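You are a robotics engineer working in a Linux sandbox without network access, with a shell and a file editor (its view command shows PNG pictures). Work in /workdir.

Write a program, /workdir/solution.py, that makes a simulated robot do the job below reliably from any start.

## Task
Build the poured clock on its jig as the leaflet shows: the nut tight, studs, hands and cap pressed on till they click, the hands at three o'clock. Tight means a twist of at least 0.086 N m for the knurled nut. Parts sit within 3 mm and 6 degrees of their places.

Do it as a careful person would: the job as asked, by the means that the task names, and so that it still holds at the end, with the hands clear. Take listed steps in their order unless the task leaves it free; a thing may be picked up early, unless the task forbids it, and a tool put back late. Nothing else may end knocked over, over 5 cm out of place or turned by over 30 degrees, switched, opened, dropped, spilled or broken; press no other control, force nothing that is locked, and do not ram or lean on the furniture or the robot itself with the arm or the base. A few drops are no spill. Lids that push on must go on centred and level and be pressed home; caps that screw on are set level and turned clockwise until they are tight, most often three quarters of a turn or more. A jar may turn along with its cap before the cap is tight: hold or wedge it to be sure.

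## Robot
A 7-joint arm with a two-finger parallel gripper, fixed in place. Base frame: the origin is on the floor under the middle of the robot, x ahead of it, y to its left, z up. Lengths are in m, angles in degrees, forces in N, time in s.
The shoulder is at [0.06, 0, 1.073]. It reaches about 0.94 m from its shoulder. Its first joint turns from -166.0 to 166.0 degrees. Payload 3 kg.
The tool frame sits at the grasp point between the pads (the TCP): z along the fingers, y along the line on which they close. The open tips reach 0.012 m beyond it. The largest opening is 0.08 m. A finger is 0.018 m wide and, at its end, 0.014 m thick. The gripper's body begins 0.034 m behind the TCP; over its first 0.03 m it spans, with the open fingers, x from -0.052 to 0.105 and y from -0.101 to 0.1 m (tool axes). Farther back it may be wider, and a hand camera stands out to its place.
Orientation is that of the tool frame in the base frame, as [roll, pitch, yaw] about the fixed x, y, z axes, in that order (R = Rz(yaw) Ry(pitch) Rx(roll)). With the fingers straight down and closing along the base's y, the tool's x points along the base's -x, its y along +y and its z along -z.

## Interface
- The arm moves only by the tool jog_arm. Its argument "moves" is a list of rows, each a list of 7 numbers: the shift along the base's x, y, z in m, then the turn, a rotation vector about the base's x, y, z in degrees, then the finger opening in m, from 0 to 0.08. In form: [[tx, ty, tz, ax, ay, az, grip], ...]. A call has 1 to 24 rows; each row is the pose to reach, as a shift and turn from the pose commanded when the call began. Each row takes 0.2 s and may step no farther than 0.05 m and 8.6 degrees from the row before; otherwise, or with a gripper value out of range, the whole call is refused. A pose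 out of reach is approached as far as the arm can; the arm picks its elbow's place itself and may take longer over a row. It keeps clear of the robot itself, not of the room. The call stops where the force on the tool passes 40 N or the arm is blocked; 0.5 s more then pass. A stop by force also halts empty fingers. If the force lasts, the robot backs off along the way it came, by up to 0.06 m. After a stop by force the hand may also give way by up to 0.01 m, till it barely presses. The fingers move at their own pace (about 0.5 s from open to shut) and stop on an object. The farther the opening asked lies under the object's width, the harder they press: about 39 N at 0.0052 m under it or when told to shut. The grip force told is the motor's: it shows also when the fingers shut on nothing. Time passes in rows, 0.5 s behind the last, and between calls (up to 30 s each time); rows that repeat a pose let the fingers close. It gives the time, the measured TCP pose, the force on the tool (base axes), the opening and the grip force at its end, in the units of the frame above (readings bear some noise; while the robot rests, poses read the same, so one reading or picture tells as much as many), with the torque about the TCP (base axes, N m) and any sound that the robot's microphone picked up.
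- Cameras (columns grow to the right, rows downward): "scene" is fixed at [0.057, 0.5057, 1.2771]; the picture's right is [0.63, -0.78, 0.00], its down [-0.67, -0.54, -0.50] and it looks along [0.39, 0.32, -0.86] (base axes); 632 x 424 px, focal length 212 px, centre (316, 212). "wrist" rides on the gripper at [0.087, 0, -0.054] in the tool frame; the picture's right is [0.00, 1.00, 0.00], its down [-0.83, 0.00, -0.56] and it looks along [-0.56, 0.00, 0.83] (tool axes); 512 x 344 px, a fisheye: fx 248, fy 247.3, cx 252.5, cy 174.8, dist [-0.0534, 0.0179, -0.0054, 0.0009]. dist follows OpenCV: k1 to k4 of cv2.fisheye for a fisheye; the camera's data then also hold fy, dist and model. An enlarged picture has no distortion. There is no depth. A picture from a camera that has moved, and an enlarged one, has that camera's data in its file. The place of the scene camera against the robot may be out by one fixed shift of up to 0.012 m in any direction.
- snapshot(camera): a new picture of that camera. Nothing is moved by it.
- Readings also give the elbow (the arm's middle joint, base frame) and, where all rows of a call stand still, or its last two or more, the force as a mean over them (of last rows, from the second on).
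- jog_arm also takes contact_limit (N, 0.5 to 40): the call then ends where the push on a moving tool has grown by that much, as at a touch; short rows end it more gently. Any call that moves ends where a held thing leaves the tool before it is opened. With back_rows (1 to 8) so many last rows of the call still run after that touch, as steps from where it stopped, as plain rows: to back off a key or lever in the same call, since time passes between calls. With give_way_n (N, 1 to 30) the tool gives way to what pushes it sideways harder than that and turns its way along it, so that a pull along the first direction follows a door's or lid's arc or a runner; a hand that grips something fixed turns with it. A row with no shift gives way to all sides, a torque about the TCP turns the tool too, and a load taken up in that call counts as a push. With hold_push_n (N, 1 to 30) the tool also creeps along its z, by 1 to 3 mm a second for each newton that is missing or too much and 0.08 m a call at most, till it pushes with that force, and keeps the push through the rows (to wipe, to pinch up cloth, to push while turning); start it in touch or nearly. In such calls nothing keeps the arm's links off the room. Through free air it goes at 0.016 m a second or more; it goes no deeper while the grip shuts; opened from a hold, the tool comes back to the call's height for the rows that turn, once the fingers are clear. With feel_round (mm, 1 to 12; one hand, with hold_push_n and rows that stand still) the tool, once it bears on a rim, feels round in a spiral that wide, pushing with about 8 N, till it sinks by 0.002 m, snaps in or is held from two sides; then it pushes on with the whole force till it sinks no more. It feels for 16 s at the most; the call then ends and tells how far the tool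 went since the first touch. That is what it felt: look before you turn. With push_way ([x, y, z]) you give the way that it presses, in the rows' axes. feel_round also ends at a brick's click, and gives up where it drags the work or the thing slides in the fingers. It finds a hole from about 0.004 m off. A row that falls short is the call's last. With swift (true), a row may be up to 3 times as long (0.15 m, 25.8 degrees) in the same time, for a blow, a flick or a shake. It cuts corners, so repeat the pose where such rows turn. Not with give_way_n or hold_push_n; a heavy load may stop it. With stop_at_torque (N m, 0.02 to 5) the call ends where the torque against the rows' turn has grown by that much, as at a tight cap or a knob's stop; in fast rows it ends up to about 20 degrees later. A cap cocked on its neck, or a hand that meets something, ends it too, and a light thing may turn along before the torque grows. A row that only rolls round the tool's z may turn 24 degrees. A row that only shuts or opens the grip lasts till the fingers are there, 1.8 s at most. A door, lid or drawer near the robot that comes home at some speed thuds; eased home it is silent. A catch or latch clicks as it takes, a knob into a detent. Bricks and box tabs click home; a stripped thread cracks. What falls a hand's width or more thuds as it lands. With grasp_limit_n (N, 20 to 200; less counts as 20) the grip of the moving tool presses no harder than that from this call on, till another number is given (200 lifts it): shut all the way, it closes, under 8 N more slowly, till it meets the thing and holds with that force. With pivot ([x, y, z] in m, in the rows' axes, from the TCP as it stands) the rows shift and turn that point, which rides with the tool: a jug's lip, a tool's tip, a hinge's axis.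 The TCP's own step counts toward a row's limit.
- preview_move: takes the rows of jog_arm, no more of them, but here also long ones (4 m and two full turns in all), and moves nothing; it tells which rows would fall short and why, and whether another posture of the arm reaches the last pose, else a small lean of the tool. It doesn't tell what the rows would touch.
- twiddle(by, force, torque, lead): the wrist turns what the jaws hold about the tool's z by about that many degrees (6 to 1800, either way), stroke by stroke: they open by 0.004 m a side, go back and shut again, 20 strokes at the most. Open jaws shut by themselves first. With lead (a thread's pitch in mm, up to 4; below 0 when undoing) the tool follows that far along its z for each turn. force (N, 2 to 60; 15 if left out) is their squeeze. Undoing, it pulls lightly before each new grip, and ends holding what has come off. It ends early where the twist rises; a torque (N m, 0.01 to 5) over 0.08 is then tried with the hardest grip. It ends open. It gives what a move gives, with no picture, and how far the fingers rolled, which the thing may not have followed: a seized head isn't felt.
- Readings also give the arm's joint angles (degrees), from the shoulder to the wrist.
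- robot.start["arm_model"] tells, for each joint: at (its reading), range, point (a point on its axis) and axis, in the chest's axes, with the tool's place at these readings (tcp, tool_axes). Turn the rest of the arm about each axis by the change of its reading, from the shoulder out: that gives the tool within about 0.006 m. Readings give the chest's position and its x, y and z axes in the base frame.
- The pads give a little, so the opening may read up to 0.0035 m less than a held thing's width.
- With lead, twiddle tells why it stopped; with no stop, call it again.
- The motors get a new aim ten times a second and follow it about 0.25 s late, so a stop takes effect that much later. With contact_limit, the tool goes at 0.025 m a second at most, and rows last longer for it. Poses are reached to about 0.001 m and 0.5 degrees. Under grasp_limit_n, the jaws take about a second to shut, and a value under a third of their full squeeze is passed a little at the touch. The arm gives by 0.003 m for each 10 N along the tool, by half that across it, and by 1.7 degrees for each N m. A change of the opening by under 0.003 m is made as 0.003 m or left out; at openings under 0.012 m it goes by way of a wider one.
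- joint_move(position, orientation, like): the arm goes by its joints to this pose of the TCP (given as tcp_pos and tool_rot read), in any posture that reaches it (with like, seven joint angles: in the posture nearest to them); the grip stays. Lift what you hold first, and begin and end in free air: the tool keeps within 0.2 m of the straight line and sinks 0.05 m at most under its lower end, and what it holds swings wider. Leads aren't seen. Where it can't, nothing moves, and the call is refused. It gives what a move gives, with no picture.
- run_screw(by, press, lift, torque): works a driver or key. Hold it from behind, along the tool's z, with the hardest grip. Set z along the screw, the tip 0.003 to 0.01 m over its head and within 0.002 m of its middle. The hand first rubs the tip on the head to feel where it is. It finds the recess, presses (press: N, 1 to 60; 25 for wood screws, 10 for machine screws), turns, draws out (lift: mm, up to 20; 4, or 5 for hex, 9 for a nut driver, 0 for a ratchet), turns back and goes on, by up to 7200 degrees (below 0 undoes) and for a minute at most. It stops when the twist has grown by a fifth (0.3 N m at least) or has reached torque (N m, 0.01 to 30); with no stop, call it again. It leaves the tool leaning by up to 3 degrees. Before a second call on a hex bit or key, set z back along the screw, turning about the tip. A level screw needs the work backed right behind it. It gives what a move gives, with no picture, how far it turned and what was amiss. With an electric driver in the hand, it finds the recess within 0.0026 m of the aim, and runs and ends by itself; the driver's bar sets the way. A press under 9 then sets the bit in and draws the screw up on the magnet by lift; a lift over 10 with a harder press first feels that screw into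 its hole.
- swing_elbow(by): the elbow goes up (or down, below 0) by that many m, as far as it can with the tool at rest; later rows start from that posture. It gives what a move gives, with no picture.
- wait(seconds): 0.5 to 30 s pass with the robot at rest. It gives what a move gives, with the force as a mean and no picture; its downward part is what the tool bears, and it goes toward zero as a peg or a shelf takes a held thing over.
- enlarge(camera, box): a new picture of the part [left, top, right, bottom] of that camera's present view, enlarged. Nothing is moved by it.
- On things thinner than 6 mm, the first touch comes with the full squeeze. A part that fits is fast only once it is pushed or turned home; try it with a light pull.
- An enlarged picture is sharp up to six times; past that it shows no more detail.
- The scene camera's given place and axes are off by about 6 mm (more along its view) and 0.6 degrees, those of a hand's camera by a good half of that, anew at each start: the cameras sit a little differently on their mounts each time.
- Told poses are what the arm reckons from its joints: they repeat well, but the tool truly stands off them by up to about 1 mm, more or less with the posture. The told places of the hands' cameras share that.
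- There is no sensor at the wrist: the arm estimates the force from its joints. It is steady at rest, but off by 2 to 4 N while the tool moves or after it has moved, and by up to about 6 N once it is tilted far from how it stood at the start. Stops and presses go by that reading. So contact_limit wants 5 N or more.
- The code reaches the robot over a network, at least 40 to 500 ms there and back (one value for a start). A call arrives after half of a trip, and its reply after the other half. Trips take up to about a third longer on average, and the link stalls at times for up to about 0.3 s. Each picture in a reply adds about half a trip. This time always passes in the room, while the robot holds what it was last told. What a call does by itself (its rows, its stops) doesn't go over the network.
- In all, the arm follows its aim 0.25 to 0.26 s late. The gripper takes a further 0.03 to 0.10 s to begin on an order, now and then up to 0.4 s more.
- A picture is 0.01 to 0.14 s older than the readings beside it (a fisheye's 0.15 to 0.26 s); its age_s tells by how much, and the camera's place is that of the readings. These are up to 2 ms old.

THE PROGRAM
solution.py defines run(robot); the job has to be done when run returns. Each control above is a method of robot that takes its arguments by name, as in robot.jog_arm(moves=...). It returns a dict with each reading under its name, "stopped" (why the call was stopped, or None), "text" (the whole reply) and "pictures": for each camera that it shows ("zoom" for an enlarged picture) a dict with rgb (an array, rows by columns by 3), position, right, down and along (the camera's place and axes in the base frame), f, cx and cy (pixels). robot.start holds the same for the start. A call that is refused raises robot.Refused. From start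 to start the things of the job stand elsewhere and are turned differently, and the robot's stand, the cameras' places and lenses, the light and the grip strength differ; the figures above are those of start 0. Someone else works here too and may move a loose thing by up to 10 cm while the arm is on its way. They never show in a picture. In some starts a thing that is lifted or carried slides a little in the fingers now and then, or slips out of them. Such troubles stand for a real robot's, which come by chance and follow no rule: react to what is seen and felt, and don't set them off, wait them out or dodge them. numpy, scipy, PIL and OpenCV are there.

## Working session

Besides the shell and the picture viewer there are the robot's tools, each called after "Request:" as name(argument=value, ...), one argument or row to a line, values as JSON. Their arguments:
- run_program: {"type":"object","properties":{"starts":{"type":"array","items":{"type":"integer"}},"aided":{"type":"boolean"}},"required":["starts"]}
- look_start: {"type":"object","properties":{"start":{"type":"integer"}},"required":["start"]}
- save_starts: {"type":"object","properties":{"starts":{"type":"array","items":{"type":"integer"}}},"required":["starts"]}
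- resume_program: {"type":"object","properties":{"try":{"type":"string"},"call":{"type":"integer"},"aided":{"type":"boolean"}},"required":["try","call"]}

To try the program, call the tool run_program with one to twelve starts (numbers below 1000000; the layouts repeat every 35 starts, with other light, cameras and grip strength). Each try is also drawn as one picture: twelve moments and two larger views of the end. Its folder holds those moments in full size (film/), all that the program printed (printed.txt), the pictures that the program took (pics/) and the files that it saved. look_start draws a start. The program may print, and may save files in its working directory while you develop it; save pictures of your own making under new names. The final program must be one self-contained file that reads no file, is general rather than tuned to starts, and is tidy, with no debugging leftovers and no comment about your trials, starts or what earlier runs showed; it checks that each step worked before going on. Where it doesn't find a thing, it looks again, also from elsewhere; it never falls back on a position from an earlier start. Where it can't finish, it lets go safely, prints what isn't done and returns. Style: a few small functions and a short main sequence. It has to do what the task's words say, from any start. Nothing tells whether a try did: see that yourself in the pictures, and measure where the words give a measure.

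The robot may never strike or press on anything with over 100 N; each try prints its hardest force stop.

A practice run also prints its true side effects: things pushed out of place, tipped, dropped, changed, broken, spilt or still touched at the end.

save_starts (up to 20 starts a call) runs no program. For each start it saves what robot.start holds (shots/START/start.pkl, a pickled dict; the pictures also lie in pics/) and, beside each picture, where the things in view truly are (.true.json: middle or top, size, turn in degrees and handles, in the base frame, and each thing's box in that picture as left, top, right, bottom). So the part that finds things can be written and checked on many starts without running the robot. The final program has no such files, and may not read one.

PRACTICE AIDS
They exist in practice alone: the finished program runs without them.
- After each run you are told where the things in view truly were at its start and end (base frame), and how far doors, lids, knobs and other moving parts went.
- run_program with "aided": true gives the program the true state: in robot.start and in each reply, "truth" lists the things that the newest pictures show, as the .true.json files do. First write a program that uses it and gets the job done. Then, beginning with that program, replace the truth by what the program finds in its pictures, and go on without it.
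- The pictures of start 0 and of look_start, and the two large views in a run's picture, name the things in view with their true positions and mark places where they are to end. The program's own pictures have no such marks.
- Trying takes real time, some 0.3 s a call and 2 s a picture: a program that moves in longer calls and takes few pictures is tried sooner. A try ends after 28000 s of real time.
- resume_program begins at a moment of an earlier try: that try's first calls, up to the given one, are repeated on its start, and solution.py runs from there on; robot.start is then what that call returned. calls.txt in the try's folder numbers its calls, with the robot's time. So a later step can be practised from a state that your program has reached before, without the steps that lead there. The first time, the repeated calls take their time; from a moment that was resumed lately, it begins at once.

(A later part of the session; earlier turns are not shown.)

```bash
cd /workdir && cat mk.sh && cat src/a_base.py src/b_see.py src/c_kit.py
```

```text
#!/bin/sh
cat src/[a-y]_*.py > final.py; cat final.py devlib.py $1 > solution.py; python3 -c "import ast;ast.parse(open('/workdir/solution.py').read())"; wc -l final.py
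"""Builds the poured clock on its jig, step by step as the leaflet shows.

Lengths are in m, angles in degrees and forces in N. The jig's frame has its origin under the
middle of the nest, x toward three o'clock and y toward twelve.
"""
from itertools import product
from types import SimpleNamespace as Record

import cv2
import numpy as np
from scipy import ndimage
from scipy.optimize import least_squares
from scipy.spatial.transform import Rotation

UP = np.array([0.0, 0.0, 1.0])
SHOULDER = np.array([0.06, 0.0, 1.073])
REACH = 0.705
TIPS = 0.012
TABLE = 0.740
TRAVEL = 0.850


class Trouble(Exception):
    """A step that did not work out."""


# ---------------------------------------------------------------- geometry

def unit(degrees):
    a = np.radians(degrees)
    return np.stack([np.cos(a), np.sin(a), 0 * a], -1)


def bearing(v):
    return np.degrees(np.arctan2(v[1], v[0]))


def wrap(degrees, period=360):
    return (degrees + period / 2) % period - period / 2


def flat(v):
    return np.linalg.norm(np.asarray(v)[..., :2], axis=-1)


def at_height(point, z):
    return np.array([point[0], point[1], z])


def turned(*rotvec):
    return cv2.Rodrigues(np.radians(rotvec))[0]


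def grid(xs, ys, z, step):
    """Points all over a level rectangle, as rows and columns."""
    x, y = np.meshgrid(*[np.linspace(a, b, round((b - a) / step) + 1) for a, b in (xs, ys)])
    return np.stack([x, y, np.full_like(x, z)], -1)


class Pose:
    """A place and three axes; pose @ x takes points or poses out of its frame, pose + v shifts it."""

    def __init__(self, pos=(0, 0, 0), axes=np.eye(3)):
        self.pos, self.axes = np.array(pos, float), axes
        self.yaw = bearing(axes[:, 0])

    def __matmul__(self, other):
        if isinstance(other, Pose):
            return Pose(self @ other.pos, self.axes @ other.axes)
        return self.pos + np.asarray(other) @ self.axes.T

    def __add__(self, shift):
        return Pose(self.pos + shift, self.axes)

    def inverse(self):
        return Pose(-self.pos @ self.axes, self.axes.T)

    def nudged(self, change):
        """Shifted along and turned about its own axes."""
        return self @ Pose(change[:3], turned(*change[3:]))

    def apart(self, other):
        """The distance and the angle to another pose."""
        return np.linalg.norm(self.pos - other.pos), np.degrees(Rotation.from_matrix(self.axes.T @ other.axes).magnitude())

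    def tilt(self):
        return np.degrees(np.arccos(min(self.axes[2, 2], 1)))


def level(pos, yaw=0.0):
    return Pose(pos, turned(0, 0, yaw))


def tool_axes(yaw, pitch=0.0, roll=0.0):
    """Fingers down with the camera looking along yaw; pitch raises the camera's side."""
    return turned(0, 0, yaw) @ turned(0, 180 + pitch, 0) @ turned(roll, 0, 0)


# ---------------------------------------------------------------- the arm

def attitude(tool):
    """The tool's lean about x and y, and its yaw."""
    axis = np.cross(tool.axes[:, 2], UP)
    lean = axis / (flat(axis) + 1e-12) * np.degrees(np.arctan2(flat(axis), -tool.axes[2, 2]))
    return np.array([lean[0], lean[1], bearing(turned(*-lean) @ tool.axes[:, 1]) - 90])


def wrist_turn(tool):
    """How far the last joint stands from the middle of its range."""
    return wrap(attitude(tool)[2] - bearing(tool.pos - SHOULDER) - 45)


def overreach(tool):
    flange = tool @ [0, 0, -0.207] - SHOULDER
    outward = flange - tool.axes[:, 2] * (flange @ tool.axes[:, 2])
    return np.linalg.norm(flange - 0.088 * outward / np.linalg.norm(outward)) - REACH


def within_reach(tool, point):
    """The pose, leant toward the shoulder about a point as far as the arm's length calls for."""
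    turn = turned(*2 * unit(bearing(point - SHOULDER) - 90))
    for _ in range(20):
        if overreach(tool) > 0:
            tool = Pose(point + turn @ (tool.pos - point), turn @ tool.axes)
    return tool


def clearances(tool, opening, points):
    """How far the points stay from the fingers, their roots, the body, the camera and the wrist."""
    half = opening / 2
    lows = np.array([[-0.009], [-0.012], [-0.024], [-0.054], [-0.06]])
    highs = np.array([[0.009, half + 0.014, TIPS], [0.012, half + 0.028, -0.008], [0.024, 0.102, -0.035],
                      [0.112, 0.025, -0.042], [0.06, 0.09, -0.1]])
    x, y, z = (tool.inverse() @ points).T
    gaps = [lows - x, x - highs[:, :1], np.abs(y) - highs[:, 1:2], z - highs[:, 2:]]
    return np.max(gaps, axis=0).min(axis=1, initial=1.0)


def path(start, goal, step, unwind=False):
    """Poses on the straight way; with unwind the tool turns the way that the last joint has room for."""
    first, way = attitude(start), goal.pos - start.pos
    turn = wrap(attitude(goal) - first)
    if unwind:
        swing = wrist_turn(goal) - wrist_turn(start)
        turn[2] = swing + wrap(turn[2] - swing)
    count = int(max(np.linalg.norm(way) / step, np.linalg.norm(turn) / 7.5)) + 1
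    states = np.linspace([*start.pos, *first], [*goal.pos, *first + turn], count + 1)[1:]
    return [Pose(state[:3], turned(*state[3:5], 0) @ tool_axes(state[5])) for state in states]


def raised(pose, z):
    return pose + max(z - pose.pos[2], 0) * UP


class Arm:
    """Moves the tool. aim is its commanded pose, pose its measured one; things are clouds of points to avoid."""

    def __init__(self, robot):
        self.robot, self.heard, self.things = robot, '', {}
        self.read(robot.start)
        self.aim, self.grip = self.pose, min(self.opening, 0.08)

    def read(self, reply):
        self.reply, self.opening = reply, reply['opening']
        self.pose = Pose(reply['tcp_pos'], Rotation.from_euler('xyz', reply['tool_rot'], degrees=True).as_matrix())
        self.heard += str(reply.get('heard', ''))

    def obstacles(self):
        return np.concatenate([np.zeros((0, 3)), *self.things.values()])

    def is_clear(self, tool):
        return clearances(tool, 0.08, self.obstacles()).min() > 0.01

    def follow(self, steps, **options):
        """Runs through (pose, opening) steps; tells whether the last one was reached."""
        for first in range(0, len(steps), 24):
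            some = steps[first:first + 24]
            turns = Rotation.from_matrix([pose.axes @ self.aim.axes.T for pose, _ in some]).as_rotvec(degrees=True)
            rows = [[*pose.pos - self.aim.pos, *turn, grip] for (pose, grip), turn in zip(some, turns)]
            self.read(self.robot.jog_arm(moves=np.array(rows).tolist(), **options))
            self.aim, self.grip = some[-1]
            if self.reply['stopped'] or self.aim.apart(self.pose)[0] > 0.02:
                self.aim = self.pose
                if 'left the tool' in str(self.reply['stopped']):
                    raise Trouble('it slipped out of the fingers')
                return False
        return True

    def move(self, goal, step=0.02, rest=0, **options):
        return self.follow([(pose, self.grip) for pose in path(self.aim, goal, step) + [goal] * rest], **options)

        self.follow([(self.aim, opening)] * 3)

    def rise(self, z=TRAVEL):
        """Goes straight up; in free air it shows whether a touch has left the aim off the tool."""
        if self.pose.pos[2] < z - 0.005:
            self.move(raised(self.aim, z), rest=1)
            gap, angle = self.aim.apart(self.pose)
            if gap > 0.0015 or angle > 1:
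                self.aim = self.pose

    def travel(self, goal, grip=None):
        """Goes to a pose by way of a height that clears the things on the table."""
        for z in np.arange(TRAVEL, 1.0, 0.015):
            if all(map(self.is_clear, path(raised(self.aim, z), raised(goal, z), 0.045, True))):
                break
        self.rise(z)
        poses = path(self.aim, raised(goal, z), 0.045, True) + path(raised(goal, z), goal, 0.02) + [goal]
        if not self.follow([(pose, self.grip if grip is None else grip) for pose in poses]):
            raise Trouble('the arm did not get where it was sent')


# ---------------------------------------------------------------- pictures

def lens(picture, v):
    """Pixels of points that are given in the camera's axes."""
    if picture.get('model') == 'fisheye':
        side = flat(v) + 1e-12
        angle = np.minimum(np.arctan2(side, v[..., 2]), 1.5)
        scale = angle * np.polyval([*picture['dist'][::-1], 1], angle ** 2) / side
    else:
        scale = 1 / np.maximum(v[..., 2], 1e-4)
    focal, middle = [picture['f'], picture.get('fy', picture['f'])], np.array([picture['cx'], picture['cy']])
    return v[..., :2] * scale[..., None] * focal + middle - 0.5


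def camera_pose(picture):
    axes = np.array([picture['right'], picture['down'], picture['along']]).T
    return Pose(picture['position'], Rotation.from_matrix(axes).as_matrix())


class View:
    """A picture as tones: redness and blueness against the table's colour, and brightness."""

    def __init__(self, picture, camera, table=None):
        self.picture, self.camera = picture, camera
        red, green, blue = np.log(cv2.GaussianBlur(picture['rgb'].astype(np.float32), (0, 0), 0.6) + 8).transpose(2, 0, 1)
        self.image = np.dstack([red - green, blue - green, green])
        greenish = (red - green < -0.1) & (green > 4)
        self.table = np.median(self.image[greenish], axis=0) * [1, 1, 0] if table is None else table
        self.image -= self.table

    def pixels(self, points):
        return lens(self.picture, self.camera.inverse() @ points)

    def sample(self, uv):
        return cv2.remap(self.image, uv.astype(np.float32), None, cv2.INTER_LINEAR, borderValue=(0, 0, 4.8)).transpose(2, 0, 1)

    def tones(self, points):
        return self.sample(self.pixels(points))


def ramp(value, zero, one):
    return np.clip((value - zero) / (one - zero), 0, 1)


# For each colour: how well tones suit it, and a measure that drops across a thing's outline.
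GOLD = Record(share=lambda r, b, y: ramp(b, -0.3, -0.5) * ramp(y, 3.6, 3.9),
              shade=lambda r, b, y: 0.5 * r - np.maximum(b, -0.6))
WHITE = Record(share=lambda r, b, y: ramp(b - r, -0.32, -0.22) * ramp(r, 0.06, 0.13) * ramp(y, 4.3, 4.6),
               shade=lambda r, b, y: 2 * np.minimum(r, b - r + 0.35) + 0.5 * y)
CREAM = Record(share=lambda r, b, y: ramp(y + b, 4.6, 4.9) * ramp(r, 0.03, 0.1), shade=lambda r, b, y: y + b)
BLACK = Record(share=lambda r, b, y: ramp(y, 4.6, 4.3) * ramp(r, 0.03, 0.1), shade=lambda r, b, y: -y)
UNLIKE_OUTSIDE = Record(shade=lambda r, b, y: np.abs(y - y[:, -2:-1]) + 2 * np.abs(r - r[:, -2:-1]))
WOOD = Record(share=lambda r, b, y: ramp(b - r, -0.22, -0.32) * ramp(y, 4.2, 4.5))
NOT_TABLE = Record(share=lambda r, b, y: ramp(np.hypot(r, b), 0.07, 0.14))
WOOD_ON_TABLE = Record(share=lambda *tones: WOOD.share(*tones) + NOT_TABLE.share(*tones) / 2)


class Eye:
    """The camera on the hand."""

    def __init__(self, arm):
        self.arm, self.table = arm, None
        self.optics = arm.robot.start['pictures']['wrist']
        self.told = self.mount = arm.pose.inverse() @ camera_pose(self.optics)

    def enlarge(self, box):
        picture = self.arm.robot.enlarge(camera='wrist', box=[int(b) for b in box])['pictures']['zoom']
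        tool = Pose(self.arm.pose.pos, camera_pose(picture).axes @ self.told.axes.T)
        view = View(picture, tool @ self.mount, self.table)
        self.table, view.tool = view.table, tool
        return view

    def zoom(self, point, radius):
        """An enlarged picture of the surroundings of a point."""
        ring = point + radius * unit(np.arange(0, 360, 30.0))
        uv = lens(self.optics, (self.arm.pose @ self.mount).inverse() @ ring)
        size = np.array(self.optics['rgb'].shape[1::-1])
        middle, half = np.clip((uv.min(0) + uv.max(0)) / 2, 20, size - 20), max(np.ptp(uv, axis=0).max() / 2, 20)
        return self.enlarge(np.clip([middle - half, middle + half], 0, size).ravel())


# ---------------------------------------------------------------- finding shapes

def around(point, radius, step):
    return point + grid((-radius, radius), (-radius, radius), 0, step)


def footprint(kind, axes, step):
    """A kernel that gives 1 where the kind's colour fills its outline from above, and not the margin."""
    margin = round(kind.margin / step)
    half = int(kind.size / step) + margin + 2
    inside = np.zeros((2 * half + 1, 2 * half + 1), np.uint8)
    for value, solids in ((1, kind.solids), (0, kind.holes)):
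        for solid in solids:
            corners = ((solid @ axes.T)[:, :2] / step + half) * 16
            cv2.fillConvexPoly(inside, cv2.convexHull(corners.astype(np.int32)), value, shift=4)
    rim = cv2.dilate(inside, cv2.getStructuringElement(cv2.MORPH_ELLIPSE, (2 * margin + 1,) * 2)) - inside
    return (inside / inside.sum() - rim / rim.sum()).astype(np.float32)


def matches(views, kind, point, radius, step, postures, heights=(0,)):
    """(score, pose) of the places round a point that look like the kind, best first."""
    kernels = [footprint(kind, axes, step) for axes in postures]
    planes = [around(point + z * UP, radius + len(kernels[0]) // 2 * step, step) for z in heights]
    seen = [np.mean([kind.colour.share(*view.tones(plane)) for view in views], axis=0) for plane in planes]
    scores = np.array([[cv2.filter2D(share, -1, kernel) for kernel in kernels] for share in seen])
    best = scores.max(axis=(0, 1)) * (np.abs(planes[0] - point)[..., :2].max(-1) <= radius)
    peaks = (best == ndimage.maximum_filter(best, len(kernels[0]) // 3)) & (best > 0.25)
    found = []
    for row, column in zip(*np.nonzero(peaks)):
        height, posture = divmod(scores[..., row, column].argmax(), len(postures))
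        found.append((best[row, column], Pose(planes[height][row, column], postures[posture])))
    return sorted(found, key=lambda match: -match[0])


def outline(view, solids):
    """Marks along the solids' joint outline in a picture: their weights on all corners, and their normals."""
    pixels = [view.pixels(solid).astype(np.float32) for solid in solids]
    hulls = [cv2.convexHull(uv, returnPoints=False)[:, 0] for uv in pixels]
    firsts = np.cumsum([0] + [len(solid) for solid in solids])
    size = np.array(view.image.shape[1::-1])
    weights, normals = [], []
    for k, (corners, a) in enumerate(zip(pixels, hulls)):
        b = np.roll(a, -1)
        sides = corners[b] - corners[a]
        ends = np.cumsum(flat(sides))
        spots = np.linspace(0, ends[-1], int(np.clip(ends[-1] / 4, 24, 300)), endpoint=False)
        side = np.searchsorted(ends, spots, side='right')
        share = 1 - (ends[side] - spots) / flat(sides)[side]
        uv = corners[a[side]] + share[:, None] * sides[side]
        free = np.all((uv > 3) & (uv < size - 4), axis=1)
        for other in set(range(len(solids))) - {k}:
            hull = pixels[other][hulls[other]]
            free &= [cv2.pointPolygonTest(hull, (x, y), True) < -2 for x, y in uv.tolist()]
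        mix = np.zeros((len(spots), firsts[-1]))
        mix[np.arange(len(spots)), firsts[k] + a[side]] = 1 - share
        mix[np.arange(len(spots)), firsts[k] + b[side]] = share
        weights.append(mix[free])
        normals.append((sides[side] / flat(sides)[side, None] @ [[0, -1], [1, 0]])[free])
    return np.concatenate(weights), np.concatenate(normals)


def trace(view, kind, pose, reach):
    """The edges that a picture shows within reach of the outline of a kind in this pose."""
    mix, normals = outline(view, [pose @ solid for solid in kind.solids])
    if not len(mix):
        return None
    marks = mix @ np.concatenate(kind.solids)
    scale = (view.camera.inverse() @ pose @ marks)[:, 2] / view.picture['f']
    across = np.linspace(-1, 1, 41)
    steps = across * np.maximum(reach / scale, 3)[:, None]
    uv = view.pixels(pose @ marks)
    lines = uv[:, None] + steps[..., None] * normals[:, None]
    strips = [view.sample(lines + shift * normals[:, None, ::-1] * [1, -1]) for shift in (-1.5, 0, 1.5)]
    drop = -ndimage.gaussian_filter1d(kind.colour.shade(*np.mean(strips, axis=0)), 1.5, axis=1, order=1) * (1 - across ** 2 / 2)
    near = np.abs(np.arange(41) - drop.argmax(1)[:, None]) < 5
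    peak = np.maximum(drop - drop.max(1, keepdims=True) / 2, 0) * near + 1e-12
    found = uv + normals * ((peak * steps).sum(1) / peak.sum(1))[:, None]
    return Record(view=view, marks=marks, found=found, pull=normals * scale[:, None], contrast=ramp((drop * near).sum(1), 0, 0.15))


def fit(views, kind, guess, spread, reaches=(0.003, 0.001, 0.0006)):
    """The pose whose outline suits the pictures, and the share of that outline which they show.

    spread tells how far the pose may stray from the guess along and about its own axes."""
    def gaps(trial):
        pose = guess.nudged(trial * spread)
        return np.concatenate([((t.view.pixels(pose @ t.marks) - t.found) * t.pull).sum(1) for t in traces])

    values = np.zeros(6)
    for reach in reaches:
        traces = list(filter(None, [trace(view, kind, guess.nudged(values * spread), reach) for view in views]))
        if not traces:
            return guess, 0.0
        contrast, gap, change = np.concatenate([t.contrast for t in traces]), gaps(values), np.zeros(6)
        slopes = np.array([(gaps(values + d) - gap) * 100 for d in np.eye(6) / 100]).T
        for leeway in reach * np.array([1, 0.5, 0.3, 0.2, 0.15, 0.15]):
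            trust = (contrast / (1 + ((gap + slopes @ change) / leeway) ** 2) ** 2)[:, None] * slopes / 0.0005 ** 2
            change = -np.linalg.solve(trust.T @ slopes + np.eye(6), trust.T @ gap + values)
        values = values + change
    return guess.nudged(values * spread), np.mean(contrast * (np.abs(gaps(values)) < 0.0003))


# ---------------------------------------------------------------- the kit

def disc(radius, *heights, at=(0.0, 0.0)):
    """Corners of a disc, or with two heights of a cylinder."""
    return np.concatenate([radius * unit(np.arange(0, 360, 10.0)) + [*at, z] for z in heights])


def block(xs, ys, zs):
    return np.array(list(product(xs, ys, zs)))


def all_round(step, axes=np.eye(3)):
    return [turned(0, 0, yaw) @ axes for yaw in range(0, 360, step)]


def kind(name, colour, solids, holes=(), margin=0.003, postures=(np.eye(3),), **traits):
    """A kind of thing, made of convex solids. A part's origin is the middle of where it is gripped.

    width: of that place; tips: the fingertips' height there; grip: the opening asked to hold it;
    turns: the yaws that it may be gripped with; seat: its origin's height once it is fitted;
    snug: how far over its seat it first bears when it has found its way in."""
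    corners = np.concatenate(solids)
    traits = {'tips': -0.0015, 'grip': 0.0, 'turns': range(0, 360, 15), 'snug': 0.002, **traits}
    return Record(name=name, colour=colour, solids=solids, holes=holes, margin=margin, postures=postures,
                  size=np.linalg.norm(corners, axis=1).max(), bottom=corners[:, 2].min(), top=corners[:, 2].max(), **traits)


def ring(name, colour, width, thickness, **traits):
    return kind(name, colour, [disc(width / 2, -thickness / 2, thickness / 2)], [disc(0.0042, 0)], width=width, **traits)


def stud(name, colour, width):
    head = np.concatenate([disc(width / 2, -0.0045, 0.0037), disc(width / 2 - 0.0008, 0.0045)])
    peg = np.concatenate([disc(0.0025, -0.0045, -0.0097), disc(0.0015, -0.0115)])
    return kind(name, colour, [head, peg], width=width, seat=0.7895, snug=0.0059)


def hand(name, length, bore, seat):
    widths = (0.006, 0.003), (0.72 * length, 0.0045), (length, 0.0004)
    blade = np.concatenate([block([x], (-y, y), (-0.001, 0.001)) for x, y in widths])
    return kind(name, WHITE, [disc(0.007, -0.003, 0.003), blade], [disc(bore / 2, 0)], postures=all_round(6),
                width=0.014, turns=(0, 180), seat=seat, snug=0.005)


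NEST_TOP, PLATE_TOP, RACK_TOP, REST_TOP, FACE_TOP, SPINDLE_TOP = 0.763, 0.758, 0.754, 0.772, 0.785, 0.816
WALLS = [block(xs, ys, (-0.005, 0)) for xs, ys in (
    ((-0.034, 0.034), (-0.034, -0.029)), ((-0.034, -0.029), (-0.034, 0.034)), ((0.029, 0.034), (-0.034, 0.034)),
    ((-0.034, -0.0095), (0.029, 0.034)), ((0.0095, 0.034), (0.029, 0.034)))]
POSTS = [disc(radius, -0.005, top, at=(side * x, y)) for side in (-1, 1) for radius, top, x, y in (
    (0.006, 0.0125, 0.031, 0.0664), (0.006, 0.0125, 0.0707, 0.019), (0.006, 0.0125, 0.046, -0.046), (0.004, 0.025, 0.0288, -0.081))]
POSTS.append(disc(0.006, -0.005, 0.0125, at=(0, -0.08)))
NEST = kind('nest', BLACK, WALLS + POSTS, margin=0.006, postures=all_round(3))
PLATE = kind('jig', WOOD_ON_TABLE, [block((-0.085, 0.085), (-0.095, 0.095), [0])], margin=0.03, postures=all_round(15)[:12])
LEAFLET_FOOT = kind('leaflet', NOT_TABLE, [block((-0.12, 0.12), (0, 0.01), [0])], margin=0.01)
RACK_HOLE = kind('free hole in the rack', BLACK, [disc(0.0032, 0)], margin=0.004)

HOURS = 0.06 * unit(90 - 30.0 * np.arange(13))
HALVES = [np.concatenate([disc(0.0625, -0.008, 0, at=(x, 0.0292)), block([0], [-0.1034], (-0.008, 0))]) for x in (-0.0442, 0.0442)]
FACE = kind('face', BLACK, HALVES, margin=0.015, postures=all_round(5))
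RINGS = kind('face', CREAM, [disc(0.0046, 0) + mark for mark in HOURS[1:]], [disc(0.0027, 0) + mark for mark in HOURS[1:]])

CASE = np.concatenate([block((-0.028, 0.028), (-0.0265, 0.0265), (-0.0163, -0.0033)),
                       block((-0.0265, 0.0265), (-0.028, 0.028), (-0.0163, -0.0033)),
                       block((-0.0265, 0.0265), (-0.0265, 0.0265), (-0.0178, -0.0018))])
MOVEMENT = kind('movement', BLACK, [CASE], margin=0.006, postures=all_round(6)[:15], width=0.008, tips=0.003, seat=0.774)
TAB_HOLE = kind('tab', UNLIKE_OUTSIDE, [disc(0.004, -0.0152, at=(0, 0.0402))])
RUBBER = ring('rubber washer', BLACK, 0.028, 0.003, tips=-0.003, grip=0.0255, seat=0.7755)
BRASS = ring('brass washer', GOLD, 0.020, 0.0016, tips=-0.0023, grip=0.017, seat=0.7858)
NUT = ring('nut', GOLD, 0.0218, 0.008, tips=-0.003, seat=0.7903)
GOLD_STUD = stud('gold stud', GOLD, 0.015)
WHITE_STUD = stud('white stud', WHITE, 0.012)
HOUR_HAND = hand('hour hand', 0.040, 0.0055, 0.7992)
MINUTE_HAND = hand('minute hand', 0.054, 0.0034, 0.8065)
CAP = kind('cap', GOLD, [np.concatenate([disc(0.006, -0.0045, 0.0045), disc(0.002, 0.0063)])],
           width=0.012, tips=-0.002, seat=0.8145, snug=0.004)
```

```bash
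cd /workdir && cat src/d_find.py src/e_handle.py
```

```text
# ---------------------------------------------------------------- looking for things

SPOTS = [(0.0, 0.06), (0.27, 0.06), (0.27, -0.12), (0.0, -0.12), (-0.25, -0.12), (-0.25, 0.04)]
SPREAD = np.array([0.002, 0.002, 0.003, 1.5, 1.5, 4.0])


class Bench:
    """The arm and its camera, with what is known of the work."""

    def __init__(self, robot):
        self.arm = Arm(robot)
        self.eye = Eye(self.arm)
        self.jig = self.spindle = self.face = self.held = None
        self.surveys = {}

    def look(self, point, radius, height=0.15, lean=20, pitch=0, side=0.0, turn=0):
        """A picture of a point's surroundings, seen from this high and lean degrees off the vertical."""
        yaw = self.jig.yaw + 90 + turn
        sight = UP - np.tan(np.radians(lean)) * unit(yaw) + side / height * unit(yaw - 90)
        axes = tool_axes(yaw, pitch)
        for rise in np.arange(height, height + 0.2, 0.01):
            tool = within_reach(Pose(point + rise * sight - axes @ self.eye.mount.pos, axes), point)
            if self.arm.is_clear(tool):
                break
        self.arm.travel(tool)
        return self.eye.zoom(point, radius)

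    def stereo(self, point, radius):
        return [self.look(point, radius, side=side) for side in (-0.04, 0.04)]

    def survey(self, spot):
        self.surveys[spot] = self.look(self.jig @ [*spot, 0.755], 0.2, height=0.36, lean=3, pitch=20)

    def sightings(self, spot, kind, z=0.755):
        """(score, pose) of what looks like the kind in the last survey from a spot, but for pictures on face and leaflet."""
        view, middle = self.surveys[spot], self.jig @ [*spot, z]
        painted = view.pixels(np.concatenate([self.arm.things.get(name, [UP]) for name in {'face', 'leaflet'} - {kind.name}]))
        return [(score, pose) for score, pose in matches([view], kind, middle, 0.22, kind.margin / 3, kind.postures)
                if np.abs((pose.pos - middle) @ self.jig.axes).max() < 0.165 and flat(painted - view.pixels(pose.pos)).min() > 8]

    def search(self, kind, z=0.755):
        """Yields what may be the kind. It looks anew from each spot, the most promising first."""
        def promise(spot):
            return max([score for score, _ in self.sightings(spot, kind, z)], default=0)

        for least in (0.55, 0.25):
            for spot in sorted(self.surveys, key=promise, reverse=True):
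                self.survey(spot)
                yield from [pose for score, pose in self.sightings(spot, kind, z)[:4] if score > least]


def find_jig(bench):
    """Takes the jig from the scene camera's picture, then its nest from close by."""
    for attempt in range(3):
        scene = bench.arm.robot.snapshot(camera='scene')['pictures']['scene']
        plates = matches([View(scene, camera_pose(scene))], PLATE, at_height(SHOULDER, PLATE_TOP), 0.85, 0.006, PLATE.postures)
        for _, plate in plates[attempt:attempt + 1]:
            bench.jig = level(plate.pos, bearing(plate.pos - SHOULDER) - 105)
            view = bench.look(plate.pos, 0.18, height=0.34, lean=3, pitch=20)
            for score, nest in matches([view], NEST, at_height(plate.pos, NEST_TOP), 0.09, 0.002, NEST.postures)[:1]:
                if score > 0.45:
                    return place_jig(bench, nest)
    raise Trouble('the jig was not found')


def place_jig(bench, nest):
    bench.jig = level(at_height(nest.pos, 0), nest.yaw)
    plate = grid((-0.085, 0.085), (-0.1, 0.09), PLATE_TOP, 0.006).reshape(-1, 3)
    bench.arm.things['jig'] = bench.jig @ np.concatenate([plate, np.concatenate(POSTS)[::3] + NEST_TOP * UP])


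def measure_jig(bench):
    guess = bench.jig + NEST_TOP * UP
    views = [bench.look(guess.pos, 0.1, height=0.22, lean=5, pitch=20, turn=turn) for turn in (0, 90)]
    nest, quality = fit(views, NEST, guess, [0.004, 0.004, 0.0005, 0.01, 0.01, 2], (0.005, 0.003, 0.001, 0.0006))
    if quality < 0.3:
        raise Trouble('the nest does not show where it should')
    place_jig(bench, nest)


def find_leaflet(bench):
    """The leaflet leans back from a foot line behind the jig."""
    postures = [turned(0, 0, bench.jig.yaw + yaw) for yaw in range(-14, 15)]
    slope = grid((-0.5, 0.5), (0, 0.2), 0, 0.008).reshape(-1, 3)
    slope[:, 2] = slope[:, 1] / 0.72
    feet = matches([bench.surveys[SPOTS[0]]], LEAFLET_FOOT, bench.jig @ [0.03, 0.19, TABLE], 0.055, 0.002, postures)
    bench.arm.things['leaflet'] = (feet[0][1] if feet else bench.jig @ Pose([0, 0.15, TABLE])) @ slope


def face_points(face):
    points = grid((-0.11, 0.11), (-0.11, 0.1), 0, 0.005).reshape(-1, 3)
    hulls = [cv2.convexHull(half[:, :2].astype(np.float32)) for half in HALVES]
    return face @ [p for p in points if any(cv2.pointPolygonTest(hull, tuple(p[:2]), True) > -0.002 for hull in hulls)]


def ring_pose(views, guess):
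    """The face's pose by the white rings round its twelve holes."""
    postures = [turned(0, 0, guess.yaw + yaw) for yaw in (-3, -1.5, 0, 1.5, 3)]
    for _, rough in matches(views, RINGS, guess.pos, 0.015, 0.001, postures, np.arange(-3, 4) * 0.003)[:1]:
        pose, quality = fit(views, RINGS, rough, [0.002, 0.002, 0.003, 1, 1, 1], (0.0015, 0.0008, 0.0005))
        if quality > 0.6:
            return pose
    raise Trouble('the face does not show where it should')


def find_face(bench):
    """The face on its rest, by its outline."""
    for rough in bench.search(FACE, REST_TOP + 0.008):
        view = bench.look(rough.pos, 0.13, height=0.26, lean=5, pitch=20)
        for _, rough in matches([view], FACE, rough.pos, 0.03, 0.003, FACE.postures)[:1]:
            face, quality = fit([view], FACE, rough, [0.005, 0.005, 0.004, 0.01, 0.01, 4], (0.006, 0.003, 0.0015))
            if quality > 0.25:
                face = level(at_height(face.pos, REST_TOP + 0.008), face.yaw)
                bench.arm.things['face'] = face_points(face)
                return face
    raise Trouble('the face was not found')


def calibrate(bench):
    """Finds how the camera truly sits on the hand, from the face's rings seen from four sides."""
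    face, eye = find_face(bench), bench.eye
    views = [bench.look(face.pos, 0.075, height, lean, pitch, turn=turn)
             for turn, height, lean, pitch in ((-60, 0.16, 20, 0), (0, 0.21, 0, 20), (60, 0.14, 25, 0), (140, 0.17, 20, 0))]
    seen = [view.pixels(ring_pose([view], face) @ HOURS) for view in views]

    def gaps(v):
        mount, marks = eye.told.nudged(v[:6]), face.nudged([v[6], v[7], 0, 0, 0, v[8]]) @ HOURS
        errors = [(lens(view.picture, (view.tool @ mount).inverse() @ marks) - uv) / view.picture['f'] for view, uv in zip(views, seen)]
        return np.concatenate([np.ravel(errors), v[:3] / 10, v[3:6] / 1000])

    best = least_squares(gaps, np.zeros(9), x_scale=[0.001] * 3 + [0.3] * 3 + [0.001, 0.001, 1])
    if np.std(best.fun) > 0.003:
        raise Trouble('the face moved between the pictures')
    eye.mount = eye.told.nudged(best.x[:6])


def tab_side(views, movement):
    """The movement's pose with its y axis toward the tab."""
    poses = [movement @ Pose(axes=axes) for axes in all_round(90)]
    return max(poses, key=lambda pose: fit(views, TAB_HOLE, pose, [0.001, 0.001, 0.002, 0.01, 0.01, 0.01], (0.0015, 0.0008))[1])


def examine(bench, kind, point):
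    """The part that lies near a point, if it is of this kind."""
    views = bench.stereo(point, kind.size + 0.025)
    for _, rough in matches(views, kind, point, 0.015, kind.margin / 5, kind.postures, np.arange(-4, 4) * 0.004)[:1]:
        pose, quality = fit(views, kind, rough, SPREAD)
        if quality > 0.6:
            return Record(kind=kind, pose=tab_side(views, pose) if kind is MOVEMENT else pose, views=views)


def find(bench, kind):
    for sighting in bench.search(kind):
        part = examine(bench, kind, sighting.pos)
        if part:
            return part
    raise Trouble(f'no {kind.name} was found')


def clutter(part):
    """Points on the wood and the other parts that the pictures show beside a part."""
    points = []
    for z, colours in ((RACK_TOP, [WOOD]), (part.pose.pos[2] + 0.003, [GOLD, WHITE])):
        plane = around(at_height(part.pose.pos, z), 0.035, 0.0015)
        taken = np.min([sum(colour.share(*view.tones(plane)) for colour in colours) for view in part.views], axis=0) > 0.6
        points += list(plane[ndimage.binary_opening(taken)])
    for view, solid in product(part.views, part.kind.solids):
        hull = cv2.convexHull(view.pixels(part.pose @ solid).astype(np.float32))
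        points = [p for p in points if cv2.pointPolygonTest(hull, tuple(view.pixels(p)), True) < -5]
    return np.reshape(points, (-1, 3))


# ---------------------------------------------------------------- taking and placing

PLAY = 0.008


def awkwardness(tool, opening, obstacles):
    """How badly a pose of the tool suits the room round it and the arm."""
    near = obstacles[(flat(obstacles - tool.pos) < 0.2) & (obstacles[:, 2] > tool.pos[2] - TIPS - 0.0005)]
    crowding = np.maximum(0.005 - clearances(tool, opening, near), 0).sum()
    twist = wrist_turn(tool)
    return 1000 * (crowding + max(overreach(tool), 0)) + 3 * (twist / 135) ** 8 + abs(twist + 60) / 200


def choose_grip(bench, part, goals):
    """The tool's pose in the part's frame that suits best both where it lies and at one of its goals."""
    kind, base = part.kind, level(part.pose.pos, part.pose.yaw)
    obstacles, nothing = np.concatenate([bench.arm.obstacles(), clutter(part)]), np.zeros((0, 3))
    options = []
    for turn, pitch in product(kind.turns, (0, -8, 8, -16, 16)):
        middle = Pose((kind.tips + 0.003) * UP, tool_axes(turn, pitch)) @ Pose([0, 0, 0.003 - TIPS])
        later = min(awkwardness(goal @ middle, 0, nothing) for goal in goals) + abs(pitch) / 5
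        for shift in (0, -0.005, 0.005):
            grip = middle @ Pose([shift, 0, 0])
            options.append((awkwardness(base @ grip, kind.width + PLAY, obstacles) + later + 300 * abs(shift), grip))
    return min(options, key=lambda option: option[0])[1]


def take(bench, part, goals):
    """Grips a part after a last look at it, and lifts it."""
    arm, kind = bench.arm, part.kind
    grip = choose_grip(bench, part, goals)
    arm.travel(level(part.pose.pos, part.pose.yaw) @ grip + 0.045 * UP, kind.width + PLAY)
    view = bench.eye.zoom(part.pose.pos, kind.size + 0.008)
    pose, _ = fit([*part.views, view], kind, part.pose, SPREAD, (0.0015, 0.0008))
    if fit([view], kind, pose, SPREAD / 4, [0.001])[1] < 0.3:
        raise Trouble('it is no longer where it was')
    tool = level(pose.pos, pose.yaw) @ grip
    arm.move(tool, step=0.005, contact_limit=7)
    if arm.pose.apart(tool)[0] > 0.002:
        raise Trouble('the fingers met something')
    arm.set_grip(kind.grip)
    hold = arm.pose.inverse() @ (pose if pose.tilt() > 5 else level(pose.pos, pose.yaw))
    bench.held = Record(kind=kind, hold=Pose(hold.pos * [1, 0, 1], hold.axes), home=arm.aim)
    arm.rise()
    check_grip(bench)


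def check_grip(bench):
    if not -0.0035 < bench.arm.opening - bench.held.kind.width < 0.002:
        raise Trouble('it is not in the fingers')


def look_at_held(bench):
    """Finds how the part sits in the fingers now."""
    held, tool = bench.held, bench.arm.pose
    check_grip(bench)
    view = bench.eye.zoom(tool @ held.hold.pos, held.kind.size + 0.006)
    pose, quality = fit([view], held.kind, view.tool @ held.hold, [0.0006, 0.0006, 0.002, 1.5, 1.5, 3])
    if quality > 0.4:
        held.hold = view.tool.inverse() @ pose


def lower(bench, goals, rim, snug):
    """Lowers the held part past the height of a rim into the handiest goal; gives the tool's pose for that goal."""
    arm, held = bench.arm, bench.held
    goal = min(goals, key=lambda goal: awkwardness(goal @ held.hold.inverse(), held.kind.width + PLAY, arm.obstacles()))
    over = (rim + 0.003 - held.kind.bottom - goal.pos[2]) * UP
    arm.travel(goal @ held.hold.inverse() + over + 0.012 * UP)
    look_at_held(bench)
    tool = goal @ held.hold.inverse()
    arm.move(tool + over, step=0.005, rest=1)
    for attempt in range(4):
        if attempt:
            arm.follow([(arm.aim, arm.grip)] * 3, hold_push_n=9, feel_round=1 + attempt, push_way=[0, 0, -1])
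            tool = Pose(at_height(arm.pose.pos, tool.pos[2]), tool.axes)
        if arm.pose.pos[2] > tool.pos[2]:
            arm.move(tool, step=0.002, contact_limit=6)
        if arm.pose.pos[2] - tool.pos[2] < snug:
            return tool
    raise Trouble('it did not find its way in')


def release(bench):
    bench.arm.set_grip(bench.held.kind.width + PLAY)
    bench.held = None


def put_in(bench, kind, goals, rim):
    """Finds a part of this kind and lowers it into its place, still held."""
    take(bench, find(bench, kind), goals)
    bench.arm.heard = ''
    return lower(bench, goals, rim, kind.snug)


def press(arm, tool):
    """Presses ever harder toward this pose of the tool until something snaps, then eases off."""
    for depth in (0.003, 0.006, 0.009):
        if 'snap' not in arm.heard:
            arm.move(tool + -depth * UP, step=0.0012, contact_limit=32)
    arm.move(Pose(at_height(tool.pos, arm.pose.pos[2]), tool.axes))
    return 'snap' in arm.heard


def touch(arm, point, opening):
    """Sets the fingertips, this far apart, down on what lies under a point; gives how far over the point that is."""
    tool = Pose(point + TIPS * UP, tool_axes(attitude(arm.aim)[2]))
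    arm.move(raised(arm.aim, tool.pos[2] + 0.014))
    arm.move(within_reach(tool, point) + 0.014 * UP)
    arm.set_grip(opening)
    arm.move(arm.aim + -0.02 * UP, step=0.0012, contact_limit=6)
    return arm.pose.pos[2] - tool.pos[2]


def let_go(bench):
    """Puts back what is still in the fingers, and lifts the hand clear."""
    arm, held = bench.arm, bench.held
    bench.held = None
    if held and arm.opening > 0.003:
        arm.travel(held.home + 0.02 * UP)
        arm.move(held.home, step=0.002, contact_limit=6)
    arm.set_grip(min(max(arm.opening + PLAY, 0.02), 0.08))
    arm.rise()


def persist(step, bench, *details):
    """Does a step, and after trouble does it again from its start."""
    for _ in range(4):
        try:
            return step(bench, *details)
        except Trouble as trouble:
            print(f'{step.__name__}: {trouble}')
            let_go(bench)
    raise Trouble(f'{step.__name__} failed again and again')
```

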